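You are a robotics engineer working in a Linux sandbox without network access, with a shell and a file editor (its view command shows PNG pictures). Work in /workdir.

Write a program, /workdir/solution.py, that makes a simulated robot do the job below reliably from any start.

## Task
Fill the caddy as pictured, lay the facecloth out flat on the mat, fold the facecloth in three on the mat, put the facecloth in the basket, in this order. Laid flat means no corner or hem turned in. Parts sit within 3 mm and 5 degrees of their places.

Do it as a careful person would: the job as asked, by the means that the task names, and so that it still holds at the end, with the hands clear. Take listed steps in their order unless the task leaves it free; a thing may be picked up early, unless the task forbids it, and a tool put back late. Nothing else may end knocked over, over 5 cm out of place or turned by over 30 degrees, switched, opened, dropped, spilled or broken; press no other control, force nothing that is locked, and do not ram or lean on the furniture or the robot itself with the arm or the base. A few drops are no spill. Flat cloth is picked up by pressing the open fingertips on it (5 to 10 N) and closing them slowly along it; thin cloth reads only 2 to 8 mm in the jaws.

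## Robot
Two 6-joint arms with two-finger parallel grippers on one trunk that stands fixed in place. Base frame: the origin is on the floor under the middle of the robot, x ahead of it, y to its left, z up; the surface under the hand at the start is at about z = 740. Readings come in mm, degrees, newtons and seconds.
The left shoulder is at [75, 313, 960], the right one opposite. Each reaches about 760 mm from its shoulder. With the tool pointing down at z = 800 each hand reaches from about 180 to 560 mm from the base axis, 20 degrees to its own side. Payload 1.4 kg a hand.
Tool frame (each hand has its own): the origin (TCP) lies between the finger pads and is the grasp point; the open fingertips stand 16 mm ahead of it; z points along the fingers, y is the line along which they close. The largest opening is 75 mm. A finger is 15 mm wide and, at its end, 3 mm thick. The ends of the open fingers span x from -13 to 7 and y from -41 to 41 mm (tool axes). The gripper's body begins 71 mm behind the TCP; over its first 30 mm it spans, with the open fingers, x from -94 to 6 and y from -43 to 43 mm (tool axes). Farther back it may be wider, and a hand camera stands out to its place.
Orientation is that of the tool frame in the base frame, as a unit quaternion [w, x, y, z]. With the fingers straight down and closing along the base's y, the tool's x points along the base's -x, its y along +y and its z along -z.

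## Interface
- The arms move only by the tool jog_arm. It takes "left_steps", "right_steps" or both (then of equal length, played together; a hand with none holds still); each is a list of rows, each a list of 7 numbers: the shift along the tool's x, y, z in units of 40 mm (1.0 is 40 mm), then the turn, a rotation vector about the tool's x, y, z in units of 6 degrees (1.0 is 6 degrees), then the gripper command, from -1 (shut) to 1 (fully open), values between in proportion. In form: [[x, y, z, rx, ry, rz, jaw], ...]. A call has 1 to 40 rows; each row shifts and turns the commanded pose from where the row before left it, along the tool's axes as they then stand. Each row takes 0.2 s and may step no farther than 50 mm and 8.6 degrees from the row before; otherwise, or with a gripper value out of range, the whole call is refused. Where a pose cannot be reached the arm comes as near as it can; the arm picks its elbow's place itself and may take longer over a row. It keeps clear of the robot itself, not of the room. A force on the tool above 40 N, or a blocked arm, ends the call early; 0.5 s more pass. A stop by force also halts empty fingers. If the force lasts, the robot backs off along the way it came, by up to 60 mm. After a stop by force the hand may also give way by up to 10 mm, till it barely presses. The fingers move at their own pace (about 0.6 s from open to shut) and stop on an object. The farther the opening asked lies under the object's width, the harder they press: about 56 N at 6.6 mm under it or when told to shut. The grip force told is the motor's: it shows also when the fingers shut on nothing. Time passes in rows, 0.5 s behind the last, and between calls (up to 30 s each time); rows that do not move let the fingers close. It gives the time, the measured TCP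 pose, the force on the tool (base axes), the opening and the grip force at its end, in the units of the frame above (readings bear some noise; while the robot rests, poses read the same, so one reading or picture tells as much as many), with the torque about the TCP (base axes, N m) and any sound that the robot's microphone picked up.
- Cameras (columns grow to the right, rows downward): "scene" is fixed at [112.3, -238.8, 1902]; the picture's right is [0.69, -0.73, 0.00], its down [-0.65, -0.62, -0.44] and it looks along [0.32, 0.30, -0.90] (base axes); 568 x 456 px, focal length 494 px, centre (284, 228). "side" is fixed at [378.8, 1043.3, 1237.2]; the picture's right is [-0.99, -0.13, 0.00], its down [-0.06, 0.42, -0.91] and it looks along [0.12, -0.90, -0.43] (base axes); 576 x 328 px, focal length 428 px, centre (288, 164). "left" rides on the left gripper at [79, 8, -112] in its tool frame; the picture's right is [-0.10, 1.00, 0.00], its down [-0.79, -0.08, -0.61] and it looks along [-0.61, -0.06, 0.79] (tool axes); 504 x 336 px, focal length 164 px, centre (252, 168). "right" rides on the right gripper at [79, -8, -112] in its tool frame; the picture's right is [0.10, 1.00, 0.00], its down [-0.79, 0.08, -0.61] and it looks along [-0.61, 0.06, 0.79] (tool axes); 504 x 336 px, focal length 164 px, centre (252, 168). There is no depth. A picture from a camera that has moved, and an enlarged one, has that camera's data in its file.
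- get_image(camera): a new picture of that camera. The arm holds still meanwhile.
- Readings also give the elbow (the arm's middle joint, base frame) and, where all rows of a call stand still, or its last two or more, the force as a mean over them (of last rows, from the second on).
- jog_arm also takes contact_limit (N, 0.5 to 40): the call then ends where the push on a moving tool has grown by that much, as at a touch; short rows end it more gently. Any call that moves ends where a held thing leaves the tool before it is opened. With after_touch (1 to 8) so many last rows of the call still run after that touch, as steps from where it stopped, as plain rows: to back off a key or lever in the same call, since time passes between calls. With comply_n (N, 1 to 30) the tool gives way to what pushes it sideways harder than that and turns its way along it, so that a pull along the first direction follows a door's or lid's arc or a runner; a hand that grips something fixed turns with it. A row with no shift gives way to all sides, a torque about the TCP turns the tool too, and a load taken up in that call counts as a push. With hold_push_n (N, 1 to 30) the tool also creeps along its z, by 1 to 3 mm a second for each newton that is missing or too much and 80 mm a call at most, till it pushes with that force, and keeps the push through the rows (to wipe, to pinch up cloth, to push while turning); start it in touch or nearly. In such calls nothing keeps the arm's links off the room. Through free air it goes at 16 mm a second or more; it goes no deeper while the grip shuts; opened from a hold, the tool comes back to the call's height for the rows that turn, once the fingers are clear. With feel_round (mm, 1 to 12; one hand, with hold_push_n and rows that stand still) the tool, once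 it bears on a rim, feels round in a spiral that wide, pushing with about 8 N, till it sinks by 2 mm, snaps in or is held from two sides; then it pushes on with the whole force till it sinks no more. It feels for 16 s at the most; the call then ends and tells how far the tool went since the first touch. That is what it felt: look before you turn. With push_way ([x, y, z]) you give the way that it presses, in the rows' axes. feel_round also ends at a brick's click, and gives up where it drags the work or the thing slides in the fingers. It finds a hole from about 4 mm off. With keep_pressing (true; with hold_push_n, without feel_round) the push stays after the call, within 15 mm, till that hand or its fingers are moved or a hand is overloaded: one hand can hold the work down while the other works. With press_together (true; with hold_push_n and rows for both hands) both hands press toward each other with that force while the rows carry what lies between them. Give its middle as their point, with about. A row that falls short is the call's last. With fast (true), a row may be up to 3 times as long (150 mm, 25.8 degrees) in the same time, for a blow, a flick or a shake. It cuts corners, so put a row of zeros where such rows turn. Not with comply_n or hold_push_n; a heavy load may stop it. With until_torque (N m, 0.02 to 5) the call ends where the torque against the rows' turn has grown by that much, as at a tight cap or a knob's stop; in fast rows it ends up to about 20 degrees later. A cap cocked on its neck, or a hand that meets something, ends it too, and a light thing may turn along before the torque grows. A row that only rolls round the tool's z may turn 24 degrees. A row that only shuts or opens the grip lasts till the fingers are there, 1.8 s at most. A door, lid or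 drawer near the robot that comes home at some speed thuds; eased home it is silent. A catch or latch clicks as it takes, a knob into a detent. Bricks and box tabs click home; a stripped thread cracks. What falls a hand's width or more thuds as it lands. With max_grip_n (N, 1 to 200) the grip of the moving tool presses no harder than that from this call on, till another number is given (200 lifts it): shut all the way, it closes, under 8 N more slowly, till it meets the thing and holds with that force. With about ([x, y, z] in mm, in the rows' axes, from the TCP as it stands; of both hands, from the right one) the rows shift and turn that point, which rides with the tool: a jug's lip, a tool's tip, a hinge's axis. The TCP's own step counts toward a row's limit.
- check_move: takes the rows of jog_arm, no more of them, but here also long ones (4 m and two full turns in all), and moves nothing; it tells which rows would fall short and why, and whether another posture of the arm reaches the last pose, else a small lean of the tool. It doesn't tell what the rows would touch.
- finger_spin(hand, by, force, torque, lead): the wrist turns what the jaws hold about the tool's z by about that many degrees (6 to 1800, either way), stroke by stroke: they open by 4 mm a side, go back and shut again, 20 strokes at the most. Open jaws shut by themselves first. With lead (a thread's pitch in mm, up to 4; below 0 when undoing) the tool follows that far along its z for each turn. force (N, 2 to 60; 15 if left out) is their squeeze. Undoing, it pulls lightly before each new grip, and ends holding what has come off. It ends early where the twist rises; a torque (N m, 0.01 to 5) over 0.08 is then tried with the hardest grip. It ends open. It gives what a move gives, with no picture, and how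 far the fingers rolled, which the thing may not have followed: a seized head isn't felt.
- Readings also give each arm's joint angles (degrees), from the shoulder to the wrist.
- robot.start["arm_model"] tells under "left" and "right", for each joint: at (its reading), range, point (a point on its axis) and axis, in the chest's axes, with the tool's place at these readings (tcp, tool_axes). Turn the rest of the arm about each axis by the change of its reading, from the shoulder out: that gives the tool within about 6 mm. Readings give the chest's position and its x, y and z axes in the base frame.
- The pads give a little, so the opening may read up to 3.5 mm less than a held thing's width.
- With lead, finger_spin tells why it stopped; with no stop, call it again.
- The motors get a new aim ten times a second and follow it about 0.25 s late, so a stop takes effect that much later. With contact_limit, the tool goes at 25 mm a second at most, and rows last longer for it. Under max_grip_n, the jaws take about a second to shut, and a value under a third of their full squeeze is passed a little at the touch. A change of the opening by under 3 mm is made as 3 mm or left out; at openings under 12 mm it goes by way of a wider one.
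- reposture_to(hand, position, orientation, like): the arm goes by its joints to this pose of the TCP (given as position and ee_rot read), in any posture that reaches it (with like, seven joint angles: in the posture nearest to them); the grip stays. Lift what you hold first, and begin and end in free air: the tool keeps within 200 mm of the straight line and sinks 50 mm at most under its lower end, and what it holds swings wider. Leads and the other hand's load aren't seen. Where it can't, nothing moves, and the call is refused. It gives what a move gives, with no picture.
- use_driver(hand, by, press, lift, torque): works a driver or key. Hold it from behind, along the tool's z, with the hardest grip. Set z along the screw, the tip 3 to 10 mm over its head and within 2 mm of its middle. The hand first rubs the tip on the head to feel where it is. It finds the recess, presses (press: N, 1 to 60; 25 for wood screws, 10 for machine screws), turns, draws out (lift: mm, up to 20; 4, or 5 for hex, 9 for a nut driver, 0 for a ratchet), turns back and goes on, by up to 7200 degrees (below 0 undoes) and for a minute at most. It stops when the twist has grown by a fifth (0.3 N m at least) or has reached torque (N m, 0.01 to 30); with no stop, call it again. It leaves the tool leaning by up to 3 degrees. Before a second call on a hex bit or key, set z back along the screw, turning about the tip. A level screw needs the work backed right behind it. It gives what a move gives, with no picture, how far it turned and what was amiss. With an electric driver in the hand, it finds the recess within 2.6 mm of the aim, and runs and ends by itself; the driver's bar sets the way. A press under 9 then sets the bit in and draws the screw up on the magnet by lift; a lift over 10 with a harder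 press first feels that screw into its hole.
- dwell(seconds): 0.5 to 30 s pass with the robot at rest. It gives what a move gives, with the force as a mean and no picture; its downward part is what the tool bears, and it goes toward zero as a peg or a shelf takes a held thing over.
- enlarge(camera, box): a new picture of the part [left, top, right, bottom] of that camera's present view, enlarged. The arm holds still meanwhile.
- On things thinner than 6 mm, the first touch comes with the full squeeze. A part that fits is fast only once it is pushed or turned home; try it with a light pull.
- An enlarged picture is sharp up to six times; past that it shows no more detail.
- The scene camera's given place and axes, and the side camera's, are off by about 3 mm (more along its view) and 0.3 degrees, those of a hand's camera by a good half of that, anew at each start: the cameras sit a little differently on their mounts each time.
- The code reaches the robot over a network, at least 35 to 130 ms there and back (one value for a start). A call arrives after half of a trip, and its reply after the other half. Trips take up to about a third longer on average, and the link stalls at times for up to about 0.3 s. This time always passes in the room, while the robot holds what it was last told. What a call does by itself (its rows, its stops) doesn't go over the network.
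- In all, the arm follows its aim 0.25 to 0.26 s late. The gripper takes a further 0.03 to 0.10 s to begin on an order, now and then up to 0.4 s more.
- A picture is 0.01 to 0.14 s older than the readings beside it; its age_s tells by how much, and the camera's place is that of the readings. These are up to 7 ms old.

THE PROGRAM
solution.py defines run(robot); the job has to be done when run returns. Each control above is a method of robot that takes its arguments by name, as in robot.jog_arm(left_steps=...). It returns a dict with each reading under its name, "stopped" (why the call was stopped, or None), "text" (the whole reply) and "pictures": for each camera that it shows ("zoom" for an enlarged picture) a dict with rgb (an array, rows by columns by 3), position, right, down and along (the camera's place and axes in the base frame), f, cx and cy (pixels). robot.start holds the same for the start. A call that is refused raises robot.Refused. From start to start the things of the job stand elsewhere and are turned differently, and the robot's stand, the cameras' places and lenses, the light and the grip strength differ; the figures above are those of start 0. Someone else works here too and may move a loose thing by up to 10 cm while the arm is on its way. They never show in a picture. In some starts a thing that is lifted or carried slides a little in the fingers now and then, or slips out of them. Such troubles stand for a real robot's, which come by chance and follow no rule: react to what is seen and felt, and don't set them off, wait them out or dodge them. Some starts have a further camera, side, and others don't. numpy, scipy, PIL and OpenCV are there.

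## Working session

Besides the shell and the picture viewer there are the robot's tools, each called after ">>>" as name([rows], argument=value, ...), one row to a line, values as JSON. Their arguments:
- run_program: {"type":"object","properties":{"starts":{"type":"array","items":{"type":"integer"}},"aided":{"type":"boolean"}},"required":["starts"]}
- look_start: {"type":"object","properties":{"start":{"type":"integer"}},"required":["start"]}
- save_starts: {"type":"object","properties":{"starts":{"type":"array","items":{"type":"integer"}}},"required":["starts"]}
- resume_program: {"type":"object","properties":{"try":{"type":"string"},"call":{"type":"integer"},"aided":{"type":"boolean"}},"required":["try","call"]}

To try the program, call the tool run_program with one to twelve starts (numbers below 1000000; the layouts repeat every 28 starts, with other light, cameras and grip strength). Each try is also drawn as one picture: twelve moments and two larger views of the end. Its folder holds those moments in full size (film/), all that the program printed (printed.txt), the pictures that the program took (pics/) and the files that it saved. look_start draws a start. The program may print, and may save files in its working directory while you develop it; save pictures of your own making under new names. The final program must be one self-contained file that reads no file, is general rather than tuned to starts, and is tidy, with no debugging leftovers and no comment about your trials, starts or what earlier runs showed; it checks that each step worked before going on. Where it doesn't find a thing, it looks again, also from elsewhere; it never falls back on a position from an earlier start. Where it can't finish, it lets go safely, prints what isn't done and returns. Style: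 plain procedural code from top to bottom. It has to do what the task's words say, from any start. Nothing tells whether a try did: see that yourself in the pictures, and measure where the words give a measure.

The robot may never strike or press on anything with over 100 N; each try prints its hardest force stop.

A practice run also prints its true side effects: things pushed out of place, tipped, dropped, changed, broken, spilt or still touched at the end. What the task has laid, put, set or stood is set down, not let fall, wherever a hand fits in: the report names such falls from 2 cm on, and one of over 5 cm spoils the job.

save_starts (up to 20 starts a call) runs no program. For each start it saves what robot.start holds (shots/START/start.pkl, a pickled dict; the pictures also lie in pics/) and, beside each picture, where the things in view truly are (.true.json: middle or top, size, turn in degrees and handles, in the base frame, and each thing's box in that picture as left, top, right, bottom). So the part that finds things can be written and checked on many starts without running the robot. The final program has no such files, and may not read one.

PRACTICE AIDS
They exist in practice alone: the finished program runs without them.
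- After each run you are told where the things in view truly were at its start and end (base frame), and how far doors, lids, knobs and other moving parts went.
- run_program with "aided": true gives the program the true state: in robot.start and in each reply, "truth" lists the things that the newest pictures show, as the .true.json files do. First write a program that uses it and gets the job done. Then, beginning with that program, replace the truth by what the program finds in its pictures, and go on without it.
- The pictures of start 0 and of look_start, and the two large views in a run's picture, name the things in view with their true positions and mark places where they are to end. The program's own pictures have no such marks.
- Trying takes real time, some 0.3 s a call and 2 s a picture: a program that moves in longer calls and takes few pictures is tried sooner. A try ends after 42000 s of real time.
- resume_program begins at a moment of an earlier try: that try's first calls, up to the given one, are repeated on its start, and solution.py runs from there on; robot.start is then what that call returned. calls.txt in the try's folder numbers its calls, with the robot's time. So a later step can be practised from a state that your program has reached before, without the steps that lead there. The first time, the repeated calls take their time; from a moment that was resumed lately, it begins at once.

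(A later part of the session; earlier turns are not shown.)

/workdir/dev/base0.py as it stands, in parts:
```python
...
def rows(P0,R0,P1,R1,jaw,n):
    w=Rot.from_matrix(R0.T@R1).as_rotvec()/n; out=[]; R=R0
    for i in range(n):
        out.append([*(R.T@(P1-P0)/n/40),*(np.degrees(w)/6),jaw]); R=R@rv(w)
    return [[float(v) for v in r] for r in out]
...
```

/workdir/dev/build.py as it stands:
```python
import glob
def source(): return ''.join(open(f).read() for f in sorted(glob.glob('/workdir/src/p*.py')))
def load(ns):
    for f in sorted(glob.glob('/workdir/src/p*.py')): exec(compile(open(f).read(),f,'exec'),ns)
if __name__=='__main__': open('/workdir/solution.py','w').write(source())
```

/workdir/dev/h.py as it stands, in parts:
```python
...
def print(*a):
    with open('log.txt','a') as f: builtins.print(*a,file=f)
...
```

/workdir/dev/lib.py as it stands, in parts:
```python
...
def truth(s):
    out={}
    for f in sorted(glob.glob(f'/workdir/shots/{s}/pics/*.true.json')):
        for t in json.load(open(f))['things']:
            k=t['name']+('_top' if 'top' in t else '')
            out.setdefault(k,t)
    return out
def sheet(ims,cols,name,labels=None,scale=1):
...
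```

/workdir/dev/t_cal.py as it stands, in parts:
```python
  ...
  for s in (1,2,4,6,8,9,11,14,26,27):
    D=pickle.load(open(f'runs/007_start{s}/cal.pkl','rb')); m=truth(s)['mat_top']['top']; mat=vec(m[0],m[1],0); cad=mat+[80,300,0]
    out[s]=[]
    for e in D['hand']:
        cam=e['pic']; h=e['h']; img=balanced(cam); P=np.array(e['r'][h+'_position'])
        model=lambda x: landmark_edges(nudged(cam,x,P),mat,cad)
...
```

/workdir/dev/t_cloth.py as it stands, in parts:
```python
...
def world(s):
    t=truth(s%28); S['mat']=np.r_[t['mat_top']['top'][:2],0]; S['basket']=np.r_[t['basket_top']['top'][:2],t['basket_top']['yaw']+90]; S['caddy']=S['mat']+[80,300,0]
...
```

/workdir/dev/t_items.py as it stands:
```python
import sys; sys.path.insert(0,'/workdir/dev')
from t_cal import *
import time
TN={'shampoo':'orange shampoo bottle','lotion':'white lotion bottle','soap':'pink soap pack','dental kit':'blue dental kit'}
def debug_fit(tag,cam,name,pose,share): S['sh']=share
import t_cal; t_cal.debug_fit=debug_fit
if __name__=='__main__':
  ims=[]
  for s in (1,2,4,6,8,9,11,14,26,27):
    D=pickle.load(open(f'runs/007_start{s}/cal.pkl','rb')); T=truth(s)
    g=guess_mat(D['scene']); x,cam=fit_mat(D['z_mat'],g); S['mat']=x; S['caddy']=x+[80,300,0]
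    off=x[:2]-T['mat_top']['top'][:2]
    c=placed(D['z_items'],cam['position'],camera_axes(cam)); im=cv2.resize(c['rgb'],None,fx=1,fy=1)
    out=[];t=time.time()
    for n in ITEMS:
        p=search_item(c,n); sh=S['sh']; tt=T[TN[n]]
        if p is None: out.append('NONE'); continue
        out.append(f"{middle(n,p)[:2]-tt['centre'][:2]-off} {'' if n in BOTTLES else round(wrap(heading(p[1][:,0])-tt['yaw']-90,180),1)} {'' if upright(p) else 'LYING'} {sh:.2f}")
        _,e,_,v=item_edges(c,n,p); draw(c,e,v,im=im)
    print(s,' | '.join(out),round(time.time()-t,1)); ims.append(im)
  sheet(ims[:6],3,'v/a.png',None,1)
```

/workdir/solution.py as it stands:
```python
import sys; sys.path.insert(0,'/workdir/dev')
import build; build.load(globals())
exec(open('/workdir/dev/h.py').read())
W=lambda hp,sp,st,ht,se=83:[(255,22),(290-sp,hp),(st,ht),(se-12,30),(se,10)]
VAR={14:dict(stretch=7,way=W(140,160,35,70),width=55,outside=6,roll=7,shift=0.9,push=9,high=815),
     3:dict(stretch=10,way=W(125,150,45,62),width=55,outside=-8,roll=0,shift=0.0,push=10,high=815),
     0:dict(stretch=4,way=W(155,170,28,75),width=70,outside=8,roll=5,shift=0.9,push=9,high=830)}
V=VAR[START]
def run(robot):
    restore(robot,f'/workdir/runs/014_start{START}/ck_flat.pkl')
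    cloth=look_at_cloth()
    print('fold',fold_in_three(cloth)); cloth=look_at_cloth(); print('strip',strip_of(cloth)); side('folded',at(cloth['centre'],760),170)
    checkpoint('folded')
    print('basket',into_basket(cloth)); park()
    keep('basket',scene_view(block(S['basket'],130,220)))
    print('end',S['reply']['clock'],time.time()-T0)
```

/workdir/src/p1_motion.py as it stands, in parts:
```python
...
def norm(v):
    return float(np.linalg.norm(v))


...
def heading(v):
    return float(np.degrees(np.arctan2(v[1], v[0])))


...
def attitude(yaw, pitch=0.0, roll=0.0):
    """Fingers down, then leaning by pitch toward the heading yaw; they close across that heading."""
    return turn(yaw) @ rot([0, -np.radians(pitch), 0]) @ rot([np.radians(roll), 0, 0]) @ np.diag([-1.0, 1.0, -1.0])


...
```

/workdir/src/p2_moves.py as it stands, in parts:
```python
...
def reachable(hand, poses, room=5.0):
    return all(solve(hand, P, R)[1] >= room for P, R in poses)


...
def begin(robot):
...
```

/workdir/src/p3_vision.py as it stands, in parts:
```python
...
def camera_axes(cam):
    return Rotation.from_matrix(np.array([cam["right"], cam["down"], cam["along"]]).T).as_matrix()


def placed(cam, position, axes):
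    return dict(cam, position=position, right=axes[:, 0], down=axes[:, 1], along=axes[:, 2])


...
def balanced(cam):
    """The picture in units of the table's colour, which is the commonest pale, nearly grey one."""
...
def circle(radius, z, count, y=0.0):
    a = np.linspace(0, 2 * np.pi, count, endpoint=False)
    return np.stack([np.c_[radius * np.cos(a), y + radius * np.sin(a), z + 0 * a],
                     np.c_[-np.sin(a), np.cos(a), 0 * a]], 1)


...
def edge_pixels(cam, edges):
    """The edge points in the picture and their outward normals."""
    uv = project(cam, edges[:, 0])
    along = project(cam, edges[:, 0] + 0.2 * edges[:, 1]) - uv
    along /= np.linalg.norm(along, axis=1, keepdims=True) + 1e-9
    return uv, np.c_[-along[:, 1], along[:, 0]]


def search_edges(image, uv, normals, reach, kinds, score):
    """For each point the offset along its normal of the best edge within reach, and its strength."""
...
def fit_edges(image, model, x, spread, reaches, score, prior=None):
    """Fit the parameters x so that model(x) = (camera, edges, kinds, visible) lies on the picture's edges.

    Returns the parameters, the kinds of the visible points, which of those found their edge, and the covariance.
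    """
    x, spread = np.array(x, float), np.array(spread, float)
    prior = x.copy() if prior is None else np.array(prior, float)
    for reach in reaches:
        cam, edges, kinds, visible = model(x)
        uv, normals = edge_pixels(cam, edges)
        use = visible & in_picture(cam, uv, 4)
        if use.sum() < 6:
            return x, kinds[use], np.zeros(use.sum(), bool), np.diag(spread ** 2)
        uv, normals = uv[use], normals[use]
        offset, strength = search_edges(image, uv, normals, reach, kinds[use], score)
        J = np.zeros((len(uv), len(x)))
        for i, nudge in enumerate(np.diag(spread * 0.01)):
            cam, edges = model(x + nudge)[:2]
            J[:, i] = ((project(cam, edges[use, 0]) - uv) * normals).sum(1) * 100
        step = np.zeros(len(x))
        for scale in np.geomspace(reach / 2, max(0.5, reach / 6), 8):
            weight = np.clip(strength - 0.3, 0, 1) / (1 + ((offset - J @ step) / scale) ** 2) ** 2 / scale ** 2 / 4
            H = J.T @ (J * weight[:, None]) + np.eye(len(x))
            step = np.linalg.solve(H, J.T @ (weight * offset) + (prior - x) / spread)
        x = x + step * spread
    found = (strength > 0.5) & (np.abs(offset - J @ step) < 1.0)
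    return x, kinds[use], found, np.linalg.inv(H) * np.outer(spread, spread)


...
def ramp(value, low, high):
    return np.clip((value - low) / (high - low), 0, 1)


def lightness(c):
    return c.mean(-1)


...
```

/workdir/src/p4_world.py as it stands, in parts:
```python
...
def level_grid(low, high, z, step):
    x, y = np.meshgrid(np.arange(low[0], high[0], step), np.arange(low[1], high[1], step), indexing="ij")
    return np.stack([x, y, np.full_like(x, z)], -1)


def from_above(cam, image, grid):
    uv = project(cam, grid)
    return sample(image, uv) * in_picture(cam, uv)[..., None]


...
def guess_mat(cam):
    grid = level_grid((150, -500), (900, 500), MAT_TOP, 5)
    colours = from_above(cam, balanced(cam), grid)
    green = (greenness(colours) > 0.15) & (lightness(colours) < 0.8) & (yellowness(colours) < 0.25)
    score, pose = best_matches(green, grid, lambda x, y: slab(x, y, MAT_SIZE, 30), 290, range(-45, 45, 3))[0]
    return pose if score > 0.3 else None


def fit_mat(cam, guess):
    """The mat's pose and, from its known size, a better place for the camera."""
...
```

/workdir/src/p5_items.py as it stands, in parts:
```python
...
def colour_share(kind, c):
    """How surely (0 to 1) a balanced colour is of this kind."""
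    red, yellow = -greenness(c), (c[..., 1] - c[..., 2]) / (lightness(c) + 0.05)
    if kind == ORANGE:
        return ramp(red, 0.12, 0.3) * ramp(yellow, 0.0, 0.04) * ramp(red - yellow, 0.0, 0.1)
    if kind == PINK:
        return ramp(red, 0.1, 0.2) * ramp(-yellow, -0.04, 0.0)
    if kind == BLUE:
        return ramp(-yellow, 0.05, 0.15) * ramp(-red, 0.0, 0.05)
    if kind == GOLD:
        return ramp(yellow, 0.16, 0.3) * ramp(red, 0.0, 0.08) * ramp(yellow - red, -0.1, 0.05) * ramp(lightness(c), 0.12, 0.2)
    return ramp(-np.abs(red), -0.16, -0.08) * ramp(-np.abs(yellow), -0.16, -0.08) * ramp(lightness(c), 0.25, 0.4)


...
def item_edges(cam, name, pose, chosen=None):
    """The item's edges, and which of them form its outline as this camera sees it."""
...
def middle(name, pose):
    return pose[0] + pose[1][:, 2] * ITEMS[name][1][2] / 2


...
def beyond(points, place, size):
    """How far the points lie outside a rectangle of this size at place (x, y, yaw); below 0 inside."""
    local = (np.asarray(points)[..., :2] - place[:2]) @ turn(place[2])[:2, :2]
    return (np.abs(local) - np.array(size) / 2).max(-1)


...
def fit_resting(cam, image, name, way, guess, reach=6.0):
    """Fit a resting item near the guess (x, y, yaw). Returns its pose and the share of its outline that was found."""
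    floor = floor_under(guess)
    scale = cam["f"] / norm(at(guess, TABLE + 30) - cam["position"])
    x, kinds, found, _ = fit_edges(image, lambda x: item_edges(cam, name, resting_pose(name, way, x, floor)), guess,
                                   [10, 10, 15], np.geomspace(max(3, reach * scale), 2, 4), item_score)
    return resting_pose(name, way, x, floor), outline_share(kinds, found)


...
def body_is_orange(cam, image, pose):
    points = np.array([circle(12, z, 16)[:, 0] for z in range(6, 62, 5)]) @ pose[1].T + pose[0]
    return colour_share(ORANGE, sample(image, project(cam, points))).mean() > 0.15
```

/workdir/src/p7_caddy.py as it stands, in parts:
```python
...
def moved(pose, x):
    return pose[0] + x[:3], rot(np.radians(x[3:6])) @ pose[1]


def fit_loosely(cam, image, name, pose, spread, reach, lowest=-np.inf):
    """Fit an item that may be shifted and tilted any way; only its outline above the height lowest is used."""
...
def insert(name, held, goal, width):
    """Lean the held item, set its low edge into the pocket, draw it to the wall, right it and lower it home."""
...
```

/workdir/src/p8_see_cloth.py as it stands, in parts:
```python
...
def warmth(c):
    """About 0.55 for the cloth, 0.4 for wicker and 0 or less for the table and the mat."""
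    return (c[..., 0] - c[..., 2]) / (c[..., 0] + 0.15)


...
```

```bash
cd /workdir; python3 - <<'E'
import re
p='src/p3_vision.py'; s=open(p).read()
s=s.replace("found = (strength > 0.5) & (np.abs(offset - J @ step) < 1.0)","found = (strength > 0.5) & (np.abs(offset - J @ step) < max(1.0, reach / 2))")
open(p,'w').write(s)
p='src/p5_items.py'; s=open(p).read()
s=s.replace("return ramp(-np.abs(red), -0.16, -0.08) * ramp(-np.abs(yellow), -0.16, -0.08) * ramp(lightness(c), 0.25, 0.4)",
"return ramp(-np.abs(red), -0.24, -0.12) * ramp(-np.abs(yellow), -0.29, -0.2) * ramp(lightness(c), 0.17, 0.3)")
s=s.replace("np.geomspace(max(3, reach * scale), 2, 4), item_score)","np.geomspace(max(3, reach * scale), max(2, 1.5 * scale), 4), item_score)")
open(p,'w').write(s)
E
cat > dev/t_fit.py <<'E'
import sys,os; sys.path.insert(0,'/workdir/dev')
from lib import *
import build; build.load(globals())
np.set_printoptions(precision=1,suppress=True,linewidth=200)
rng=np.random.default_rng(0); rows={}
for f in sorted(sum((glob.glob(p) for p in sys.argv[1:]),[])):
    D=pickle.load(open(f,'rb')); n=D['name']
    if D['pose'] is None: continue
    S.update(caddy=D['caddy'],mat=D['mat'],items=D['items']); cam=D['cam']; im=balanced(cam)
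    if 'sight' in f:
        p=D['items'][n]; q,sh=fit_resting(cam,im,n,0,np.r_[middle(n,p)[:2],heading(p[1][:,0])],9); dev=norm(q[0]-D['pose'][0]); tag='sight'
    elif D['pose'][0][2]>760:
        r=[fit_loosely(cam,im,n,moved(D['pose'],rng.normal(size=6)*[2,1,2,1,2,1]),[5,3,6,3,5,3],8) for _ in range(4)]
        sh=min(x[1] for x in r); dev=max(norm(x[0][0]-D['pose'][0]) for x in r); tag='held'
    else: continue
    rows.setdefault((tag,n),[]).append((round(sh,2),round(dev,1),f.split('start')[1][:-4]))
for k,v in rows.items(): print(k,len(v),'median',np.median([x[0] for x in v]),'low',sorted(v)[:3],'dev',sorted(v,key=lambda x:-x[1])[:3])
E
python3 dev/t_fit.py 'runs/01[12]*/s*_held.pkl' 'runs/01[12]*/s*_sight.pkl'; python3 dev/t_items.py
```

```text
('sight', 'shampoo') 6 median 0.7 low [(0.59, 0.0, '1/s05_sight'), (0.64, 0.0, '21/s05_sight'), (0.69, 0.0, '7/s05_sight')] dev [(0.74, 0.1, '19/s05_sight'), (0.82, 0.0, '0/s05_sight'), (0.59, 0.0, '1/s05_sight')]
('held', 'shampoo') 6 median 0.56 low [(0.4, 1.8, '19/s06_held'), (0.5, 6.3, '21/s06_held'), (0.53, 1.8, '4/s06_held')] dev [(0.5, 6.3, '21/s06_held'), (0.4, 1.8, '19/s06_held'), (0.53, 1.8, '4/s06_held')]
('sight', 'lotion') 10 median 0.85 low [(0.6, 0.0, '19/s08_sight'), (0.83, 0.0, '21/s11_sight'), (0.83, 0.0, '21/s14_sight')] dev [(0.88, 0.1, '7/s08_sight'), (0.9, 0.0, '0/s08_sight'), (0.86, 0.0, '1/s09_sight')]
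('held', 'lotion') 12 median 0.605 low [(0.36, 4.6, '21/s15_held'), (0.54, 1.4, '19/s09_held'), (0.56, 0.3, '21/s12_held')] dev [(0.6, 6.5, '21/s18_held'), (0.36, 4.6, '21/s15_held'), (0.65, 3.4, '21/s09_held')]
('sight', 'soap') 7 median 0.98 low [(0.0, 0.0, '21/s20_sight'), (0.93, 0.0, '4/s16_sight'), (0.97, 0.0, '19/s13_sight')] dev [(1.0, 0.1, '19/s11_sight'), (0.98, 0.0, '0/s11_sight'), (0.98, 0.0, '1/s12_sight')]
('held', 'soap') 7 median 0.71 low [(0.61, 0.7, '19/s14_held'), (0.66, 1.4, '7/s12_held'), (0.71, 0.4, '1/s13_held')] dev [(0.66, 1.4, '7/s12_held'), (0.61, 0.7, '19/s14_held'), (0.8, 0.7, '4/s18_held')]
('sight', 'dental kit') 11 median 0.92 low [(0.57, 0.0, '7/s14_sight'), (0.87, 0.0, '19/s19_sight'), (0.9, 0.0, '1/s15_sight')] dev [(1.0, 0.0, '0/s14_sight'), (0.9, 0.0, '1/s15_sight'), (1.0, 0.0, '19/s16_sight')]
('held', 'dental kit') 13 median 0.69 low [(0.61, 0.1, '4/s22_held'), (0.63, 1.7, '0/s15_held'), (0.65, 0.5, '21/s23_held')] dev [(0.74, 7.9, '1/s16_held'), (0.68, 6.8, '19/s31_held'), (0.73, 6.0, '19/s23_held')]
1 [-0.6  0.9]   0.70 | [-1.3  0.4]   0.94 | [-1.1  0.5] -1.4  0.89 | [-1.1  0.5] 0.7  1.00 1.3
2 [-0.1  1.5]   0.75 | [-0.   1.1]   0.86 | [-0.2  2. ] -0.5  0.99 | [-0.4  1.3] -1.6  1.00 1.0
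4 [0.8 0.8]   0.65 | [1.1 1.4]   0.80 | [0.5 2.1] -0.5  0.94 | [1.2 1.2] -3.3  0.98 1.1
6 [0.7 1.4]   0.69 | [1.1 1.3]   0.95 | [0.  1.9] -0.1  0.95 | [-0.6  1.5] -1.7  1.00 0.6
8 NONE | [0.9 1. ]   0.89 | [0.7 0.8] 0.5  0.84 | [0.7 1.1] -0.5  0.53 0.6
9 [-1.3  0.5]   0.56 | [-0.9  0.2]   0.68 | [-1.   0.7] 0.5  0.99 | [-0.7 -0.3] 1.0  0.95 0.8
11 [-1.1  1.1]   0.76 | [-1.8  0.2]   0.88 | [-2.2  1. ] 1.2  0.93 | [-1.5 -0.5] 0.2  0.83 0.7
14 [1.2 1.3]   0.58 | [-0.6  1. ]   0.76 | [-1.  1.] -0.6  0.77 | [-0.2  1. ] 0.0  0.90 0.6
26 [-1.6  0.7]   0.61 | [-0.9  0.3]   0.81 | [-1.3  0.1] 1.3  0.93 | [-0.2  0.6] 0.1  0.98 1.6
27 [-0.9  0.6]   0.55 | [-1.4 -0. ]   0.70 | [-1.3  0.7] 0.5  0.81 | [-1.5  0.2] -0.5  0.88 0.6
```

```bash
cd /workdir; cat > dev/t_one.py <<'E'
import sys,os; sys.path.insert(0,'/workdir/dev')
from t_cal import *
import t_cal
t_cal.debug_fit=lambda *a:None
def vis(cam,n,pose,k=3):
    im=balanced(cam); _,e,kinds,v=item_edges(cam,n,pose); uv,nr=edge_pixels(cam,e[v]); off,st=search_edges(im,uv,nr,2.5,kinds[v],item_score)
    lo=np.maximum(uv.min(0)-25,0).astype(int); hi=(uv.max(0)+25).astype(int); k=400/max(hi-lo)
    o=cv2.resize(cam['rgb'][lo[1]:hi[1],lo[0]:hi[0]],None,fx=k,fy=k,interpolation=cv2.INTER_CUBIC)
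    for p,s,f in zip(uv,st,off): cv2.circle(o,tuple(((p-lo)*k).astype(int)),1,(0,255,0) if s>.5 and abs(f)<1.5 else (255,255,0) if s>.5 else (255,0,0),-1)
    return o
ims=[]
for f in ['012_start7/s14_sight','012_start1/s05_sight','012_start21/s15_held','012_start19/s06_held']:
    D=pickle.load(open(f'runs/{f}.pkl','rb')); ims.append(vis(D['cam'],D['name'],D['pose']))
TN={'shampoo':'orange shampoo bottle','dental kit':'blue dental kit'}
for s,n in ((8,'shampoo'),(8,'dental kit'),(27,'shampoo'),(9,'shampoo')):
    D=pickle.load(open(f'runs/007_start{s}/cal.pkl','rb')); T=truth(s)
    x,cam=fit_mat(D['z_mat'],guess_mat(D['scene'])); S['mat']=x; S['caddy']=x+[80,300,0]; off=x[:2]-T['mat_top']['top'][:2]
    c=placed(D['z_items'],cam['position'],camera_axes(cam)); t=T[TN[n]]
    p,sh=fit_resting(c,balanced(c),n,0,np.r_[t['centre'][:2]+off,t['yaw']+90]); print(s,n,sh,body_is_orange(c,balanced(c),p)); ims.append(vis(c,n,p))
sheet(ims,4,'v/a.png')
E
python3 dev/t_one.py
```

```text
8 shampoo 0.3680555555555555 True
8 dental kit 0.5344827586206896 False
27 shampoo 0.5833333333333334 True
9 shampoo 0.5555555555555556 True
```

View /workdir/v/a.png

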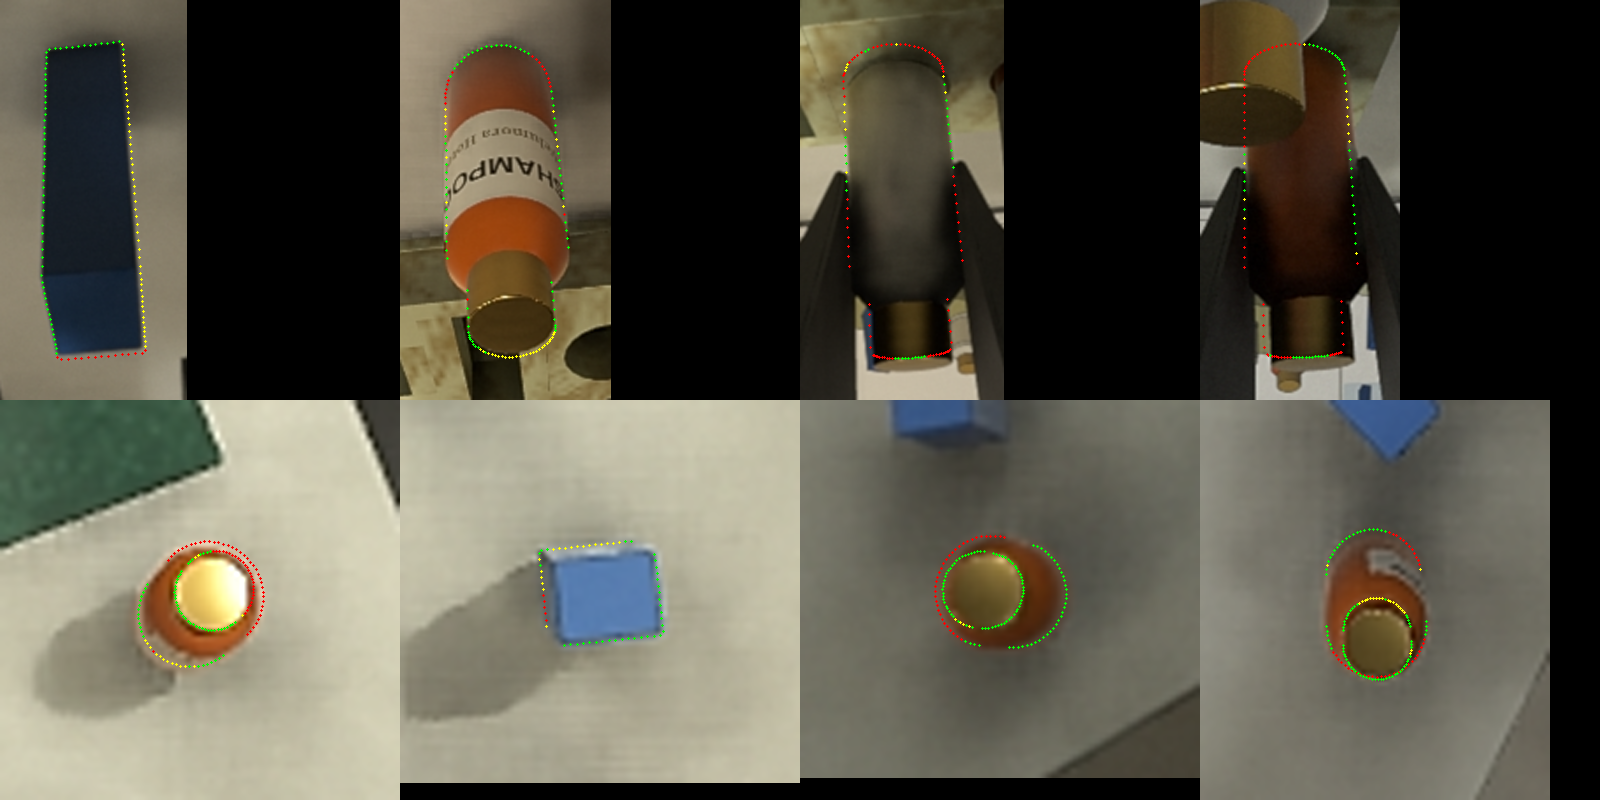

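```bash
cd /workdir; cat > dev/t_wick.py <<'E'
import sys,os; sys.path.insert(0,'/workdir/dev')
from t_cloth import *
np.set_printoptions(precision=2)
F={'warm':warmth,'gb':lambda c:(c[...,1]-c[...,2])/(c[...,0]+0.1),'gb2':lambda c:(c[...,1]-c[...,2])/(c[...,1]+0.05)}
for s in list(range(0,40,2)):
    st=load(s); cam=st['pictures']['scene']; t=truth(s)
    if 'basket_top' not in t or 'facecloth' not in t: continue
    b=np.r_[t['basket_top']['top'][:2],t['basket_top']['yaw']+90]
    g=level_grid(b[:2]-200,b[:2]+200,760,2.); im=cv2.GaussianBlur(from_above(cam,balanced(cam),g),(0,0),1.5); m=(beyond(g,b,BASKET_SIZE)<-3)&(warmth(im)>0.2)
    c=np.array(t['facecloth']['centre']); g2=level_grid(c[:2]-35,c[:2]+35,775,2.); i2=cv2.GaussianBlur(from_above(cam,balanced(cam),g2),(0,0),1.5); m2=warmth(i2)>0.3
    if m.sum()>500 and m2.sum()>300: print(s,*[f"{k} w{np.percentile(f(im)[m],[50,99])} c{np.percentile(f(i2)[m2],[5,50])}" for k,f in F.items()])
cam=pickle.load(open('runs/015_start14/s08_basket.pkl','rb')); world(14); b=S['basket']
g=level_grid(b[:2]-200,b[:2]+200,760,1.); im=cv2.GaussianBlur(from_above(cam,balanced(cam),g),(0,0),1.5)
sheet([np.clip(f(im)*350,0,255).astype(np.uint8) for f in F.values()],3,'v/a.png')
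E
python3 dev/t_wick.py; grep -h "flat?" runs/014*/log.txt | cut -c1-170
```

```text
0 warm w[0.39 0.47] c[0.49 0.55] gb w[0.22 0.28] c[0.32 0.38] gb2 w[0.3  0.42] c[0.44 0.52]
2 warm w[0.38 0.42] c[0.45 0.54] gb w[0.22 0.25] c[0.29 0.36] gb2 w[0.28 0.33] c[0.38 0.48]
4 warm w[0.4  0.47] c[0.43 0.56] gb w[0.23 0.27] c[0.28 0.39] gb2 w[0.3  0.39] c[0.37 0.52]
6 warm w[0.38 0.45] c[0.42 0.53] gb w[0.22 0.26] c[0.27 0.37] gb2 w[0.29 0.38] c[0.36 0.49]
8 warm w[0.38 0.45] c[0.42 0.55] gb w[0.23 0.27] c[0.29 0.39] gb2 w[0.29 0.38] c[0.37 0.52]
10 warm w[0.39 0.45] c[0.47 0.53] gb w[0.22 0.27] c[0.31 0.36] gb2 w[0.29 0.39] c[0.41 0.5 ]
12 warm w[0.38 0.44] c[0.45 0.55] gb w[0.22 0.26] c[0.29 0.38] gb2 w[0.3  0.37] c[0.4  0.52]
14 warm w[0.4  0.48] c[0.4  0.57] gb w[0.23 0.28] c[0.26 0.39] gb2 w[0.31 0.41] c[0.34 0.53]
16 warm w[0.39 0.45] c[0.42 0.55] gb w[0.22 0.27] c[0.27 0.38] gb2 w[0.3  0.37] c[0.35 0.5 ]
18 warm w[0.38 0.44] c[0.38 0.55] gb w[0.22 0.25] c[0.25 0.38] gb2 w[0.29 0.36] c[0.32 0.51]
20 warm w[0.39 0.47] c[0.5  0.58] gb w[0.23 0.28] c[0.33 0.4 ] gb2 w[0.3 0.4] c[0.45 0.55]
22 warm w[0.39 0.47] c[0.4  0.55] gb w[0.22 0.27] c[0.26 0.38] gb2 w[0.29 0.39] c[0.33 0.49]
24 warm w[0.38 0.43] c[0.44 0.53] gb w[0.22 0.26] c[0.29 0.37] gb2 w[0.29 0.36] c[0.38 0.5 ]
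26 warm w[0.4  0.49] c[0.45 0.54] gb w[0.23 0.29] c[0.29 0.36] gb2 w[0.3  0.42] c[0.38 0.49]
28 warm w[0.39 0.46] c[0.46 0.56] gb w[0.23 0.28] c[0.3  0.38] gb2 w[0.3  0.39] c[0.4  0.53]
30 warm w[0.39 0.49] c[0.49 0.56] gb w[0.23 0.29] c[0.33 0.4 ] gb2 w[0.31 0.44] c[0.44 0.53]
32 warm w[0.38 0.46] c[0.38 0.51] gb w[0.21 0.27] c[0.25 0.34] gb2 w[0.28 0.39] c[0.32 0.47]
34 warm w[0.39 0.46] c[0.47 0.55] gb w[0.22 0.27] c[0.31 0.38] gb2 w[0.29 0.4 ] c[0.41 0.51]
36 warm w[0.38 0.45] c[0.44 0.56] gb w[0.22 0.26] c[0.29 0.38] gb2 w[0.29 0.37] c[0.38 0.51]
38 warm w[0.39 0.47] c[0.43 0.54] gb w[0.23 0.28] c[0.27 0.36] gb2 w[0.3  0.41] c[0.36 0.5 ]
flat? 0.365 [(243, 39), (157, 37), (126, 5), (105, 20)] [(81, 3), (128, 1), (128, 7), (106, 4)] 300 -28
flat? 0.521 [(217, 11), (62, 1), (321, 13), (276, 13)] [(93, 1), (102, 1), (110, 4), (56, 7)] 51 45
flat? 0.956 [(264, 5), (286, 4), (286, 10), (275, 11)] [(101, 6), (83, 4), (89, 3), (93, 1)] -11 0
flat? 0.962 [(282, 8), (283, 6), (286, 11), (270, 7)] [(88, 5), (89, 3), (92, 2), (93, 1)] -18 -2
flat? 0.268 [(248, 91), (55, 4), (124, 4), (104, 23)] [(61, 7), (98, 4), (117, 7), (120, 2)] 328 7
flat? 0.512 [(209, 7), (59, 3), (324, 20), (276, 7)] [(92, 1), (132, 2), (101, 4), (50, 10)] 28 45
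flat? 0.872 [(285, 15), (283, 4), (234, 4), (276, 21)] [(65, 9), (96, 2), (88, 3), (96, 3)] -6 0
flat? 0.973 [(287, 5), (279, 5), (284, 10), (275, 5)] [(89, 3), (88, 4), (90, 2), (99, 1)] -15 1
flat? 0.337 [(250, 35), (176, 15), (123, 5), (96, 21)] [(68, 4), (90, 1), (99, 6), (129, 1)] 318 -25
flat? 0.451 [(209, 18), (64, 4), (310, 5), (263, 9)] [(94, 1), (91, 4), (100, 4), (40, 17)] 26 41
flat? 0.452 [(208, 18), (64, 3), (315, 15), (252, 10)] [(93, 1), (91, 4), (100, 4), (39, 21)] 26 41
flat? 0.443 [(207, 18), (65, 3), (311, 13), (251, 9)] [(93, 1), (90, 4), (100, 5), (21, 51)] 23 41
flat? 0.444 [(215, 17), (64, 3), (315, 25), (228, 21)] [(93, 1), (87, 5), (101, 4), (26, 53)] 13 38
flat? 0.276 [(263, 48), (118, 11), (91, 14), (116, 10)] [(89, 2), (87, 3), (121, 2), (118, 2)] 320 21
flat? 0.285 [(266, 47), (121, 12), (93, 14), (123, 9)] [(81, 2), (88, 2), (121, 5), (119, 3)] 317 20
flat? 0.285 [(243, 31), (129, 23), (96, 14), (135, 9)] [(79, 3), (87, 6), (116, 5), (121, 3)] 302 15
flat? 0.791 [(269, 4), (239, 9), (233, 15), (275, 12)] [(94, 1), (92, 3), (92, 3), (96, 1)] -10 3
flat? 0.984 [(278, 3), (282, 3), (286, 6), (288, 3)] [(86, 3), (95, 1), (90, 3), (93, 2)] -15 -1
flat? 0.22 [(229, 65), (46, 4), (109, 8), (105, 20)] [(73, 6), (116, 3), (130, 7), (110, 3)] 288 30
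flat? 0.399 [(281, 16), (141, 22), (60, 3), (310, 19)] [(37, 26), (91, 2), (96, 3), (118, 5)] -4 -35
flat? 0.834 [(283, 15), (284, 4), (238, 9), (255, 27)] [(61, 10), (81, 4), (91, 3), (97, 1)] -8 1
flat? 0.845 [(281, 17), (285, 2), (245, 8), (256, 28)] [(63, 10), (81, 4), (93, 2), (91, 2)] -14 -1
flat? 0.854 [(283, 17), (285, 2), (245, 8), (259, 27)] [(61, 11), (85, 4), (92, 3), (93, 1)] -15 -2
flat? 0.43 [(215, 14), (69, 3), (306, 6), (247, 14)] [(92, 2), (92, 3), (105, 3), (33, 32)] 7 33
flat? 0.428 [(214, 14), (70, 3), (312, 11), (239, 13)] [(91, 2), (91, 3), (106, 3), (24, 58)] 7 33
flat? 0.42 [(219, 13), (70, 3), (312, 17), (222, 24)] [(91, 1), (90, 3), (108, 3), (32, 40)] 1 31
flat? 0.712 [(277, 5), (173, 10), (236, 9), (270, 9)] [(88, 2), (86, 4), (123, 4), (82, 5)] -12 0
```

View /workdir/v/a.png

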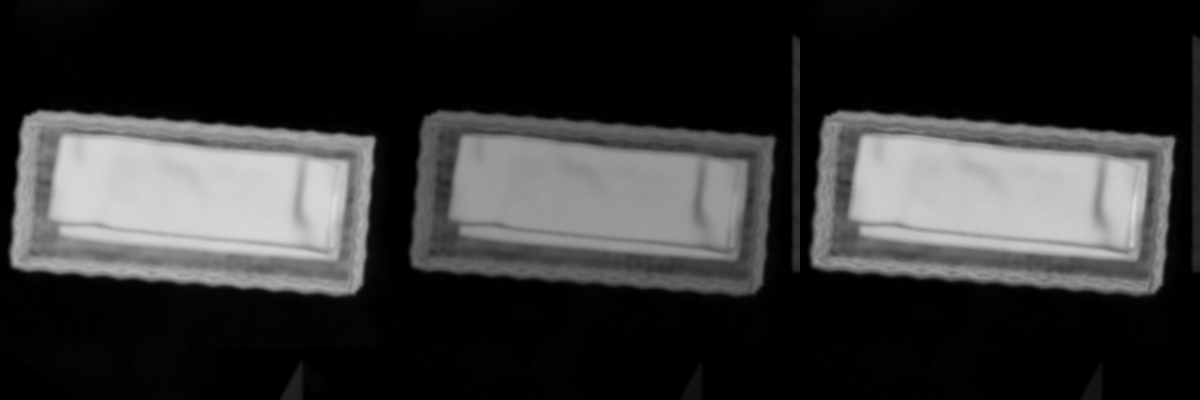

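```bash
cd /workdir; for s in 4 19; do echo == $s; grep -E "^step|held change|BLOCK|RESULT|SET" runs/012_start$s/log.txt | cut -c1-110 | sed -n 9,48p; done; grep -h "held change" runs/012_start{0,1,7,21}/log.txt | cut -c12-80 | paste - - 
```

```text
== 4
held change [2.2 1.4 0.6] [ 1.1 -0.9 -0. ]
step (2.5, 2, 4) [ 2.7  0.2 -0.1] [-0.4, 0.6, 4.1]
step (-1, -1, 5) [ 2.8  0.1 -0.1] [3.3, -0.6, 5.4]
step (-5, -4, 7) [2.4 0.2 0.4] [2.8, 0.2, 6.5]
step (-2, -2, 13, 0.6) [ 2.2  0.4 -0. ] [-7.7, -0.1, 5.2]
step (3, 4, 9, 0.8) [ 2.6  0.  -0.4] [2.2, -0.1, 7.5]
step (-4, 4, 9, 0.8) [ 2.9  0.3 -0.3] [5.6, -0.1, 5.0]
step (3, -4, 9, 0.8) [ 2.6  0.2 -0.3] [-6.9, 1.3, 3.9]
step (-4, -4, 9, 0.8) [-1.3  0.3  2.3] [2.0, 0.4, 10.5]
BLOCKED
held change [-3.4 -0.8  0.2] [ 0.7  0.7 -0.2]
step (2.5, 2, 4) [ 4.8 -0.2  0.2] [1.1, 0.3, 1.5]
step (-1, -1, 5) [4.  1.7 1.8] [-2.5, -0.9, 6.0]
step (-5, -4, 7) [0.5 0.2 4.3] [2.8, -0.1, 7.5]
step (-2, -2, 13, 0.6) [0.  0.3 3.2] [-6.2, 1.0, 2.9]
step (3, 4, 9, 0.8) [0.5 1.  2.7] [-0.7, 0.5, 3.6]
step (-4, 4, 9, 0.8) [0.1 0.3 2.8] [3.7, -0.3, 1.7]
step (3, -4, 9, 0.8) [-0.2  0.   3.4] [-7.5, 0.8, 2.8]
step (-4, -4, 9, 0.8) [-2.7 -0.1  5.2] [1.3, 0.9, 7.8]
BLOCKED
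held change [-5.2 -0.7 -1. ] [-1.6  1.3  0.3]
step (2.5, 2, 4) [ 7.8  0.8 -0.9] [-2.9, -0.7, 0.4]
step (-1, -1, 5) [-0.4  0.4  5.7] [1.7, -1.1, 1.5]
step (-5, -4, 7) [0.6 0.1 6. ] [4.9, 1.0, 0.4]
step (-2, -2, 13, 0.6) [-0.9  0.1  7.1] [-7.3, -0.9, 2.8]
step (0, 0, 17, 0.2) [-1.5 -0.7  7.9] [-6.6, 0.4, 3.3]
step (0, 0, 27, 0.0) [-1.2  0.6  8.4] [-7.2, -0.2, 8.0]
step (0, 0, 27, 0.0) [-1.3 -0.5  8.5] [-6.6, -0.1, 9.1]
step (0, 0, 27, 0.0) [-1.4  0.9  8.7] [-5.5, -0.8, 9.4]
SET DOWN
held change [ 1.6 -1.7 -0.8] [ 0.1 -2.4  0.6]
step (2.5, 2, 4) [-0.1 -0.8  3.4] [1.0, 0.1, 2.3]
step (-1, -1, 5) [-0.4  0.3  8.7] [1.8, 0.7, 1.0]
step (-5, -4, 7) [-0.9  0.8  9.1] [3.8, 0.3, -1.4]
step (-2, -2, 13, 0.6) [-1.4 -0.3 12.8] [-6.0, -0.6, -0.2]
step (0, 0, 17, 0.2) [-1.8 -1.  17.4] [-6.1, 0.1, -0.9]
step (0, 0, 27, 0.0) [-1.4  0.7 19.5] [-7.7, 0.0, 1.8]
step (0, 0, 27, 0.0) [-1.5 -0.7 19.4] [-6.1, 0.8, 1.9]
step (0, 0, 27, 0.0) [-1.1  1.  19.8] [-3.5, 0.4, 4.9]
RESULT lotion True
== 19
step (0, 0, 27, 0.0) [ 4.8  1.  22. ] [1.3, 0.1, 0.4]
RESULT shampoo True
held change [-2.  -2.2  6. ] [ 0.3  0.4 -0.2]
step (2.5, 2, 4) [3.5 1.2 1.6] [-5.4, -0.8, 0.6]
step (-1, -1, 5) [ 3.3 -0.3  1.7] [8.9, -0.7, 0.0]
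step (-5, -4, 7) [2.9 1.3 2. ] [4.5, -0.1, 0.2]
step (-2, -2, 13, 0.6) [ 3.  -0.6  4.1] [-8.7, 0.2, 3.0]
step (3, 4, 9, 0.8) [5.3 0.9 4.9] [0.9, -0.8, 1.2]
step (-4, 4, 9, 0.8) [6.2 0.7 7.8] [7.6, 0.7, -1.9]
step (0, 0, 17, 0.2) [ 4.7 -0.3 13.1] [-8.0, -0.6, -0.6]
step (0, 0, 27, 0.0) [ 4.6  1.9 23.4] [-3.9, 0.0, 0.4]
RESULT lotion True
SET DOWN
held change [1.7 0.2 3.9] [-0.4  0.8  0.7]
step (2.5, 2, 4) [ 1.7  2.3 -0.5] [-1.1, 0.0, 0.5]
step (-1, -1, 5) [ 1.7 -0.6  3. ] [6.7, -0.2, 1.2]
step (-5, -4, 7) [ 2.  -0.4  6.1] [6.3, 1.0, -1.9]
step (-2, -2, 13, 0.6) [1.3 1.5 9.1] [-6.2, -0.2, -0.3]
step (0, 0, 17, 0.2) [ 1.   1.6 16.4] [-7.2, -0.2, 0.0]
step (0, 0, 27, 0.0) [ 0.8  1.  23.5] [0.6, 0.8, 0.7]
RESULT soap True
held change [1.8 0.3 8.7] [ 0.  -0.9 -0.9]
step (2.5, 2, 4) [3.9 1.8 0.7] [-6.2, 0.4, 1.2]
step (-1, -1, 5) [0.7 1.3 5.2] [1.8, 0.4, 3.9]
step (-5, -4, 7) [ 1.  -0.1  3.4] [9.0, -0.5, -0.4]
step (-2, -2, 13, 0.6) [-1.1 -1.5  6.3] [-6.3, 0.7, 0.4]
step (0, 0, 17, 0.2) [-0.4 -1.5  8.1] [-10.3, 0.0, 1.8]
step (0, 0, 27, 0.0) [ 3.2 -1.6  8.6] [-8.6, 0.7, 3.4]
step (0, 0, 27, 0.0) [ 4.8 -1.   7.9] [0.8, -0.3, 6.0]
step (0, 0, 27, 0.0) [ 6.5 -1.4  8.8] [-10.0, 0.6, 6.1]
SET DOWN
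held change [ 1.8 -0.3  5.6] [0.7 1.3 0.1]
step (2.5, 2, 4) [2.1 4.2 1.5] [-6.0, 0.9, 1.6]
step (-1, -1, 5) [2.1 1.5 1.7] [-3.8, 1.3, 5.0]
step (-5, -4, 7) [2.5 0.8 0.8] [2.2, 0.4, 0.6]
step (-2, -2, 13, 0.6) [ 1.3 -0.9  2.7] [-3.5, 0.6, 1.2]
step (3, 4, 9, 0.8) [4.1 2.7 5.4] [-1.7, -0.5, 2.1]
step (-4, 4, 9, 0.8) [5.  3.  9.2] [7.5, -2.3, -0.9]
step (0, 0, 17, 0.2) [5.  1.4 5.5] [-10.8, 0.6, 1.6]
step (0, 0, 27, 0.0) [5.6 1.1 5.6] [-8.0, -0.6, 4.7]
 [-0.2  0.3  2.3] [-0.  -0.9  0.2]	 [ 1.9  2.1 -0.5] [-0.  -1.2  0.1]
 [1.4 1.1 4. ] [0.7 1.7 0.1]	 [3.2 1.8 4.9] [ 0.   0.3 -1.1]
 [1.  1.9 2.1] [-0.  -1.8 -0.1]	 [0.3 1.  3.1] [-0.1 -1.3 -0.1]
 [1.1 0.6 1.3] [ 0.2  0.8 -0.3]	 [0.2 0.5 5.5] [-0.4  2.4 -0. ]
 [5.2 1.7 1.7] [-0.4  0.2 -0.2]	 [1.2 0.  0.9] [ 0.3 -0.3 -0.1]
 [1.4 0.9 1.1] [-0.9 -0.2 -0.3]	 [0.1 1.  2.4] [ 0.4 -2.5  0.2]
 [-1.2 -1.   1.6] [-0.1 -1.8  0.3]	 [2.  0.2 1.2] [0.2 1.8 0.6]
```

```bash
cd /workdir; cat dev/build.py; cat dev/t_plan.py; cat > dev/t_neg.py <<'E'
import sys,os; sys.path.insert(0,'/workdir/dev')
from lib import *
import build; build.load(globals())
class R: pass
r=R(); r.start=load(0); begin(r)
print(S['arm']['left']['range'])
for z,pitches in ((762,(-38,-30,-20,42)),(790,(-48,-40,55))):
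  for pitch in pitches:
    print('z',z,'pitch',pitch)
    for sw in (0,30,60,90,110,-30,-60,-90,-110):
        ok=[rad for rad in range(220,680,20) if reachable('left',[(vec(60+rad,300,z),attitude(sw,pitch)),(vec(60+rad,300,z+45),attitude(sw,pitch))],4)]
        print('  ',sw,(ok[0],ok[-1]) if ok else None,end='')
    print()
E
python3 dev/t_neg.py
```

```text
import glob
def source(): return ''.join(open(f).read() for f in sorted(glob.glob('/workdir/src/p*.py')))
def load(ns):
    for f in sorted(glob.glob('/workdir/src/p*.py')): exec(compile(open(f).read(),f,'exec'),ns)
if __name__=='__main__': open('/workdir/solution.py','w').write(source())
import sys; sys.path.insert(0,'/workdir/dev')
from t_items import *
class R_: pass
def setup(s):
    r=R_(); r.start=load(s); begin(r); T=truth(s); m=T['mat_top']['top']; S['mat']=vec(m[0],m[1],0); S['caddy']=S['mat']+[80,300,0]
    S['items']={n:(at(T[TN[n]]['centre'],TABLE),turn(T[TN[n]]['yaw']+90)) for n in ITEMS}
def pitch_of(R): return np.degrees(np.arccos(-R[2,2]))
if __name__=='__main__':
  for s in range(28):
    setup(s); out=[]; t=time.time()
    for n in ITEMS:
        p=plan_transfer(n,S['items'][n],[seat(n)])
        if p is None: out.append('NONE '+str(S['items'][n][0][:2])+str(round(heading(S['items'][n][1][:,0]))))
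        else:
            g,w,goal=p; pl=combined(goal,combined(inverted(S['items'][n]),g))
            out.append(f"y{heading(-g[1][:,0]):4.0f}>{heading(-pl[1][:,0]):3.0f} p{pitch_of(g[1]):2.0f} c{hand_clearance(g,w+16,n):3.0f},{hand_clearance(pl,w+6,n):2.0f}")
        S['items'][n]=seat(n)
    print(s,int(S['caddy'][0]),' | '.join(out),round(time.time()-t,1))
[[-148.  173.]
 [ -88.  118.]
 [   2.  175.]
 [ -88.   88.]
 [   2.  178.]
 [-118.  118.]]
z 762 pitch -38
   0 (220, 280)   30 (220, 300)   60 (220, 360)   90 (220, 480)   110 (220, 560)   -30 (220, 300)   -60 (220, 360)   -90 (220, 480)   -110 (220, 560)
z 762 pitch -30
   0 (220, 320)   30 (220, 340)   60 (220, 400)   90 (220, 500)   110 (220, 560)   -30 (220, 340)   -60 (220, 400)   -90 (220, 500)   -110 (220, 560)
z 762 pitch -20
   0 (220, 380)   30 (220, 380)   60 (220, 440)   90 (220, 500)   110 (220, 540)   -30 (220, 380)   -60 (220, 440)   -90 (220, 500)   -110 (220, 540)
z 762 pitch 42
   0 (260, 640)   30 (240, 620)   60 (220, 580)   90 (240, 500)   110 None   -30 (240, 620)   -60 (220, 580)   -90 (240, 500)   -110 None
z 790 pitch -48
   0 None   30 (220, 220)   60 (220, 300)   90 (220, 460)   110 (220, 560)   -30 (220, 220)   -60 (220, 300)   -90 (220, 460)   -110 (220, 560)
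z 790 pitch -40
   0 (220, 240)   30 (220, 260)   60 (220, 340)   90 (220, 480)   110 (220, 560)   -30 (220, 260)   -60 (220, 340)   -90 (220, 480)   -110 (220, 560)
z 790 pitch 55
   0 (300, 660)   30 (260, 660)   60 (220, 600)   90 (440, 460)   110 None   -30 (260, 660)   -60 (220, 600)   -90 (440, 460)   -110 None
```

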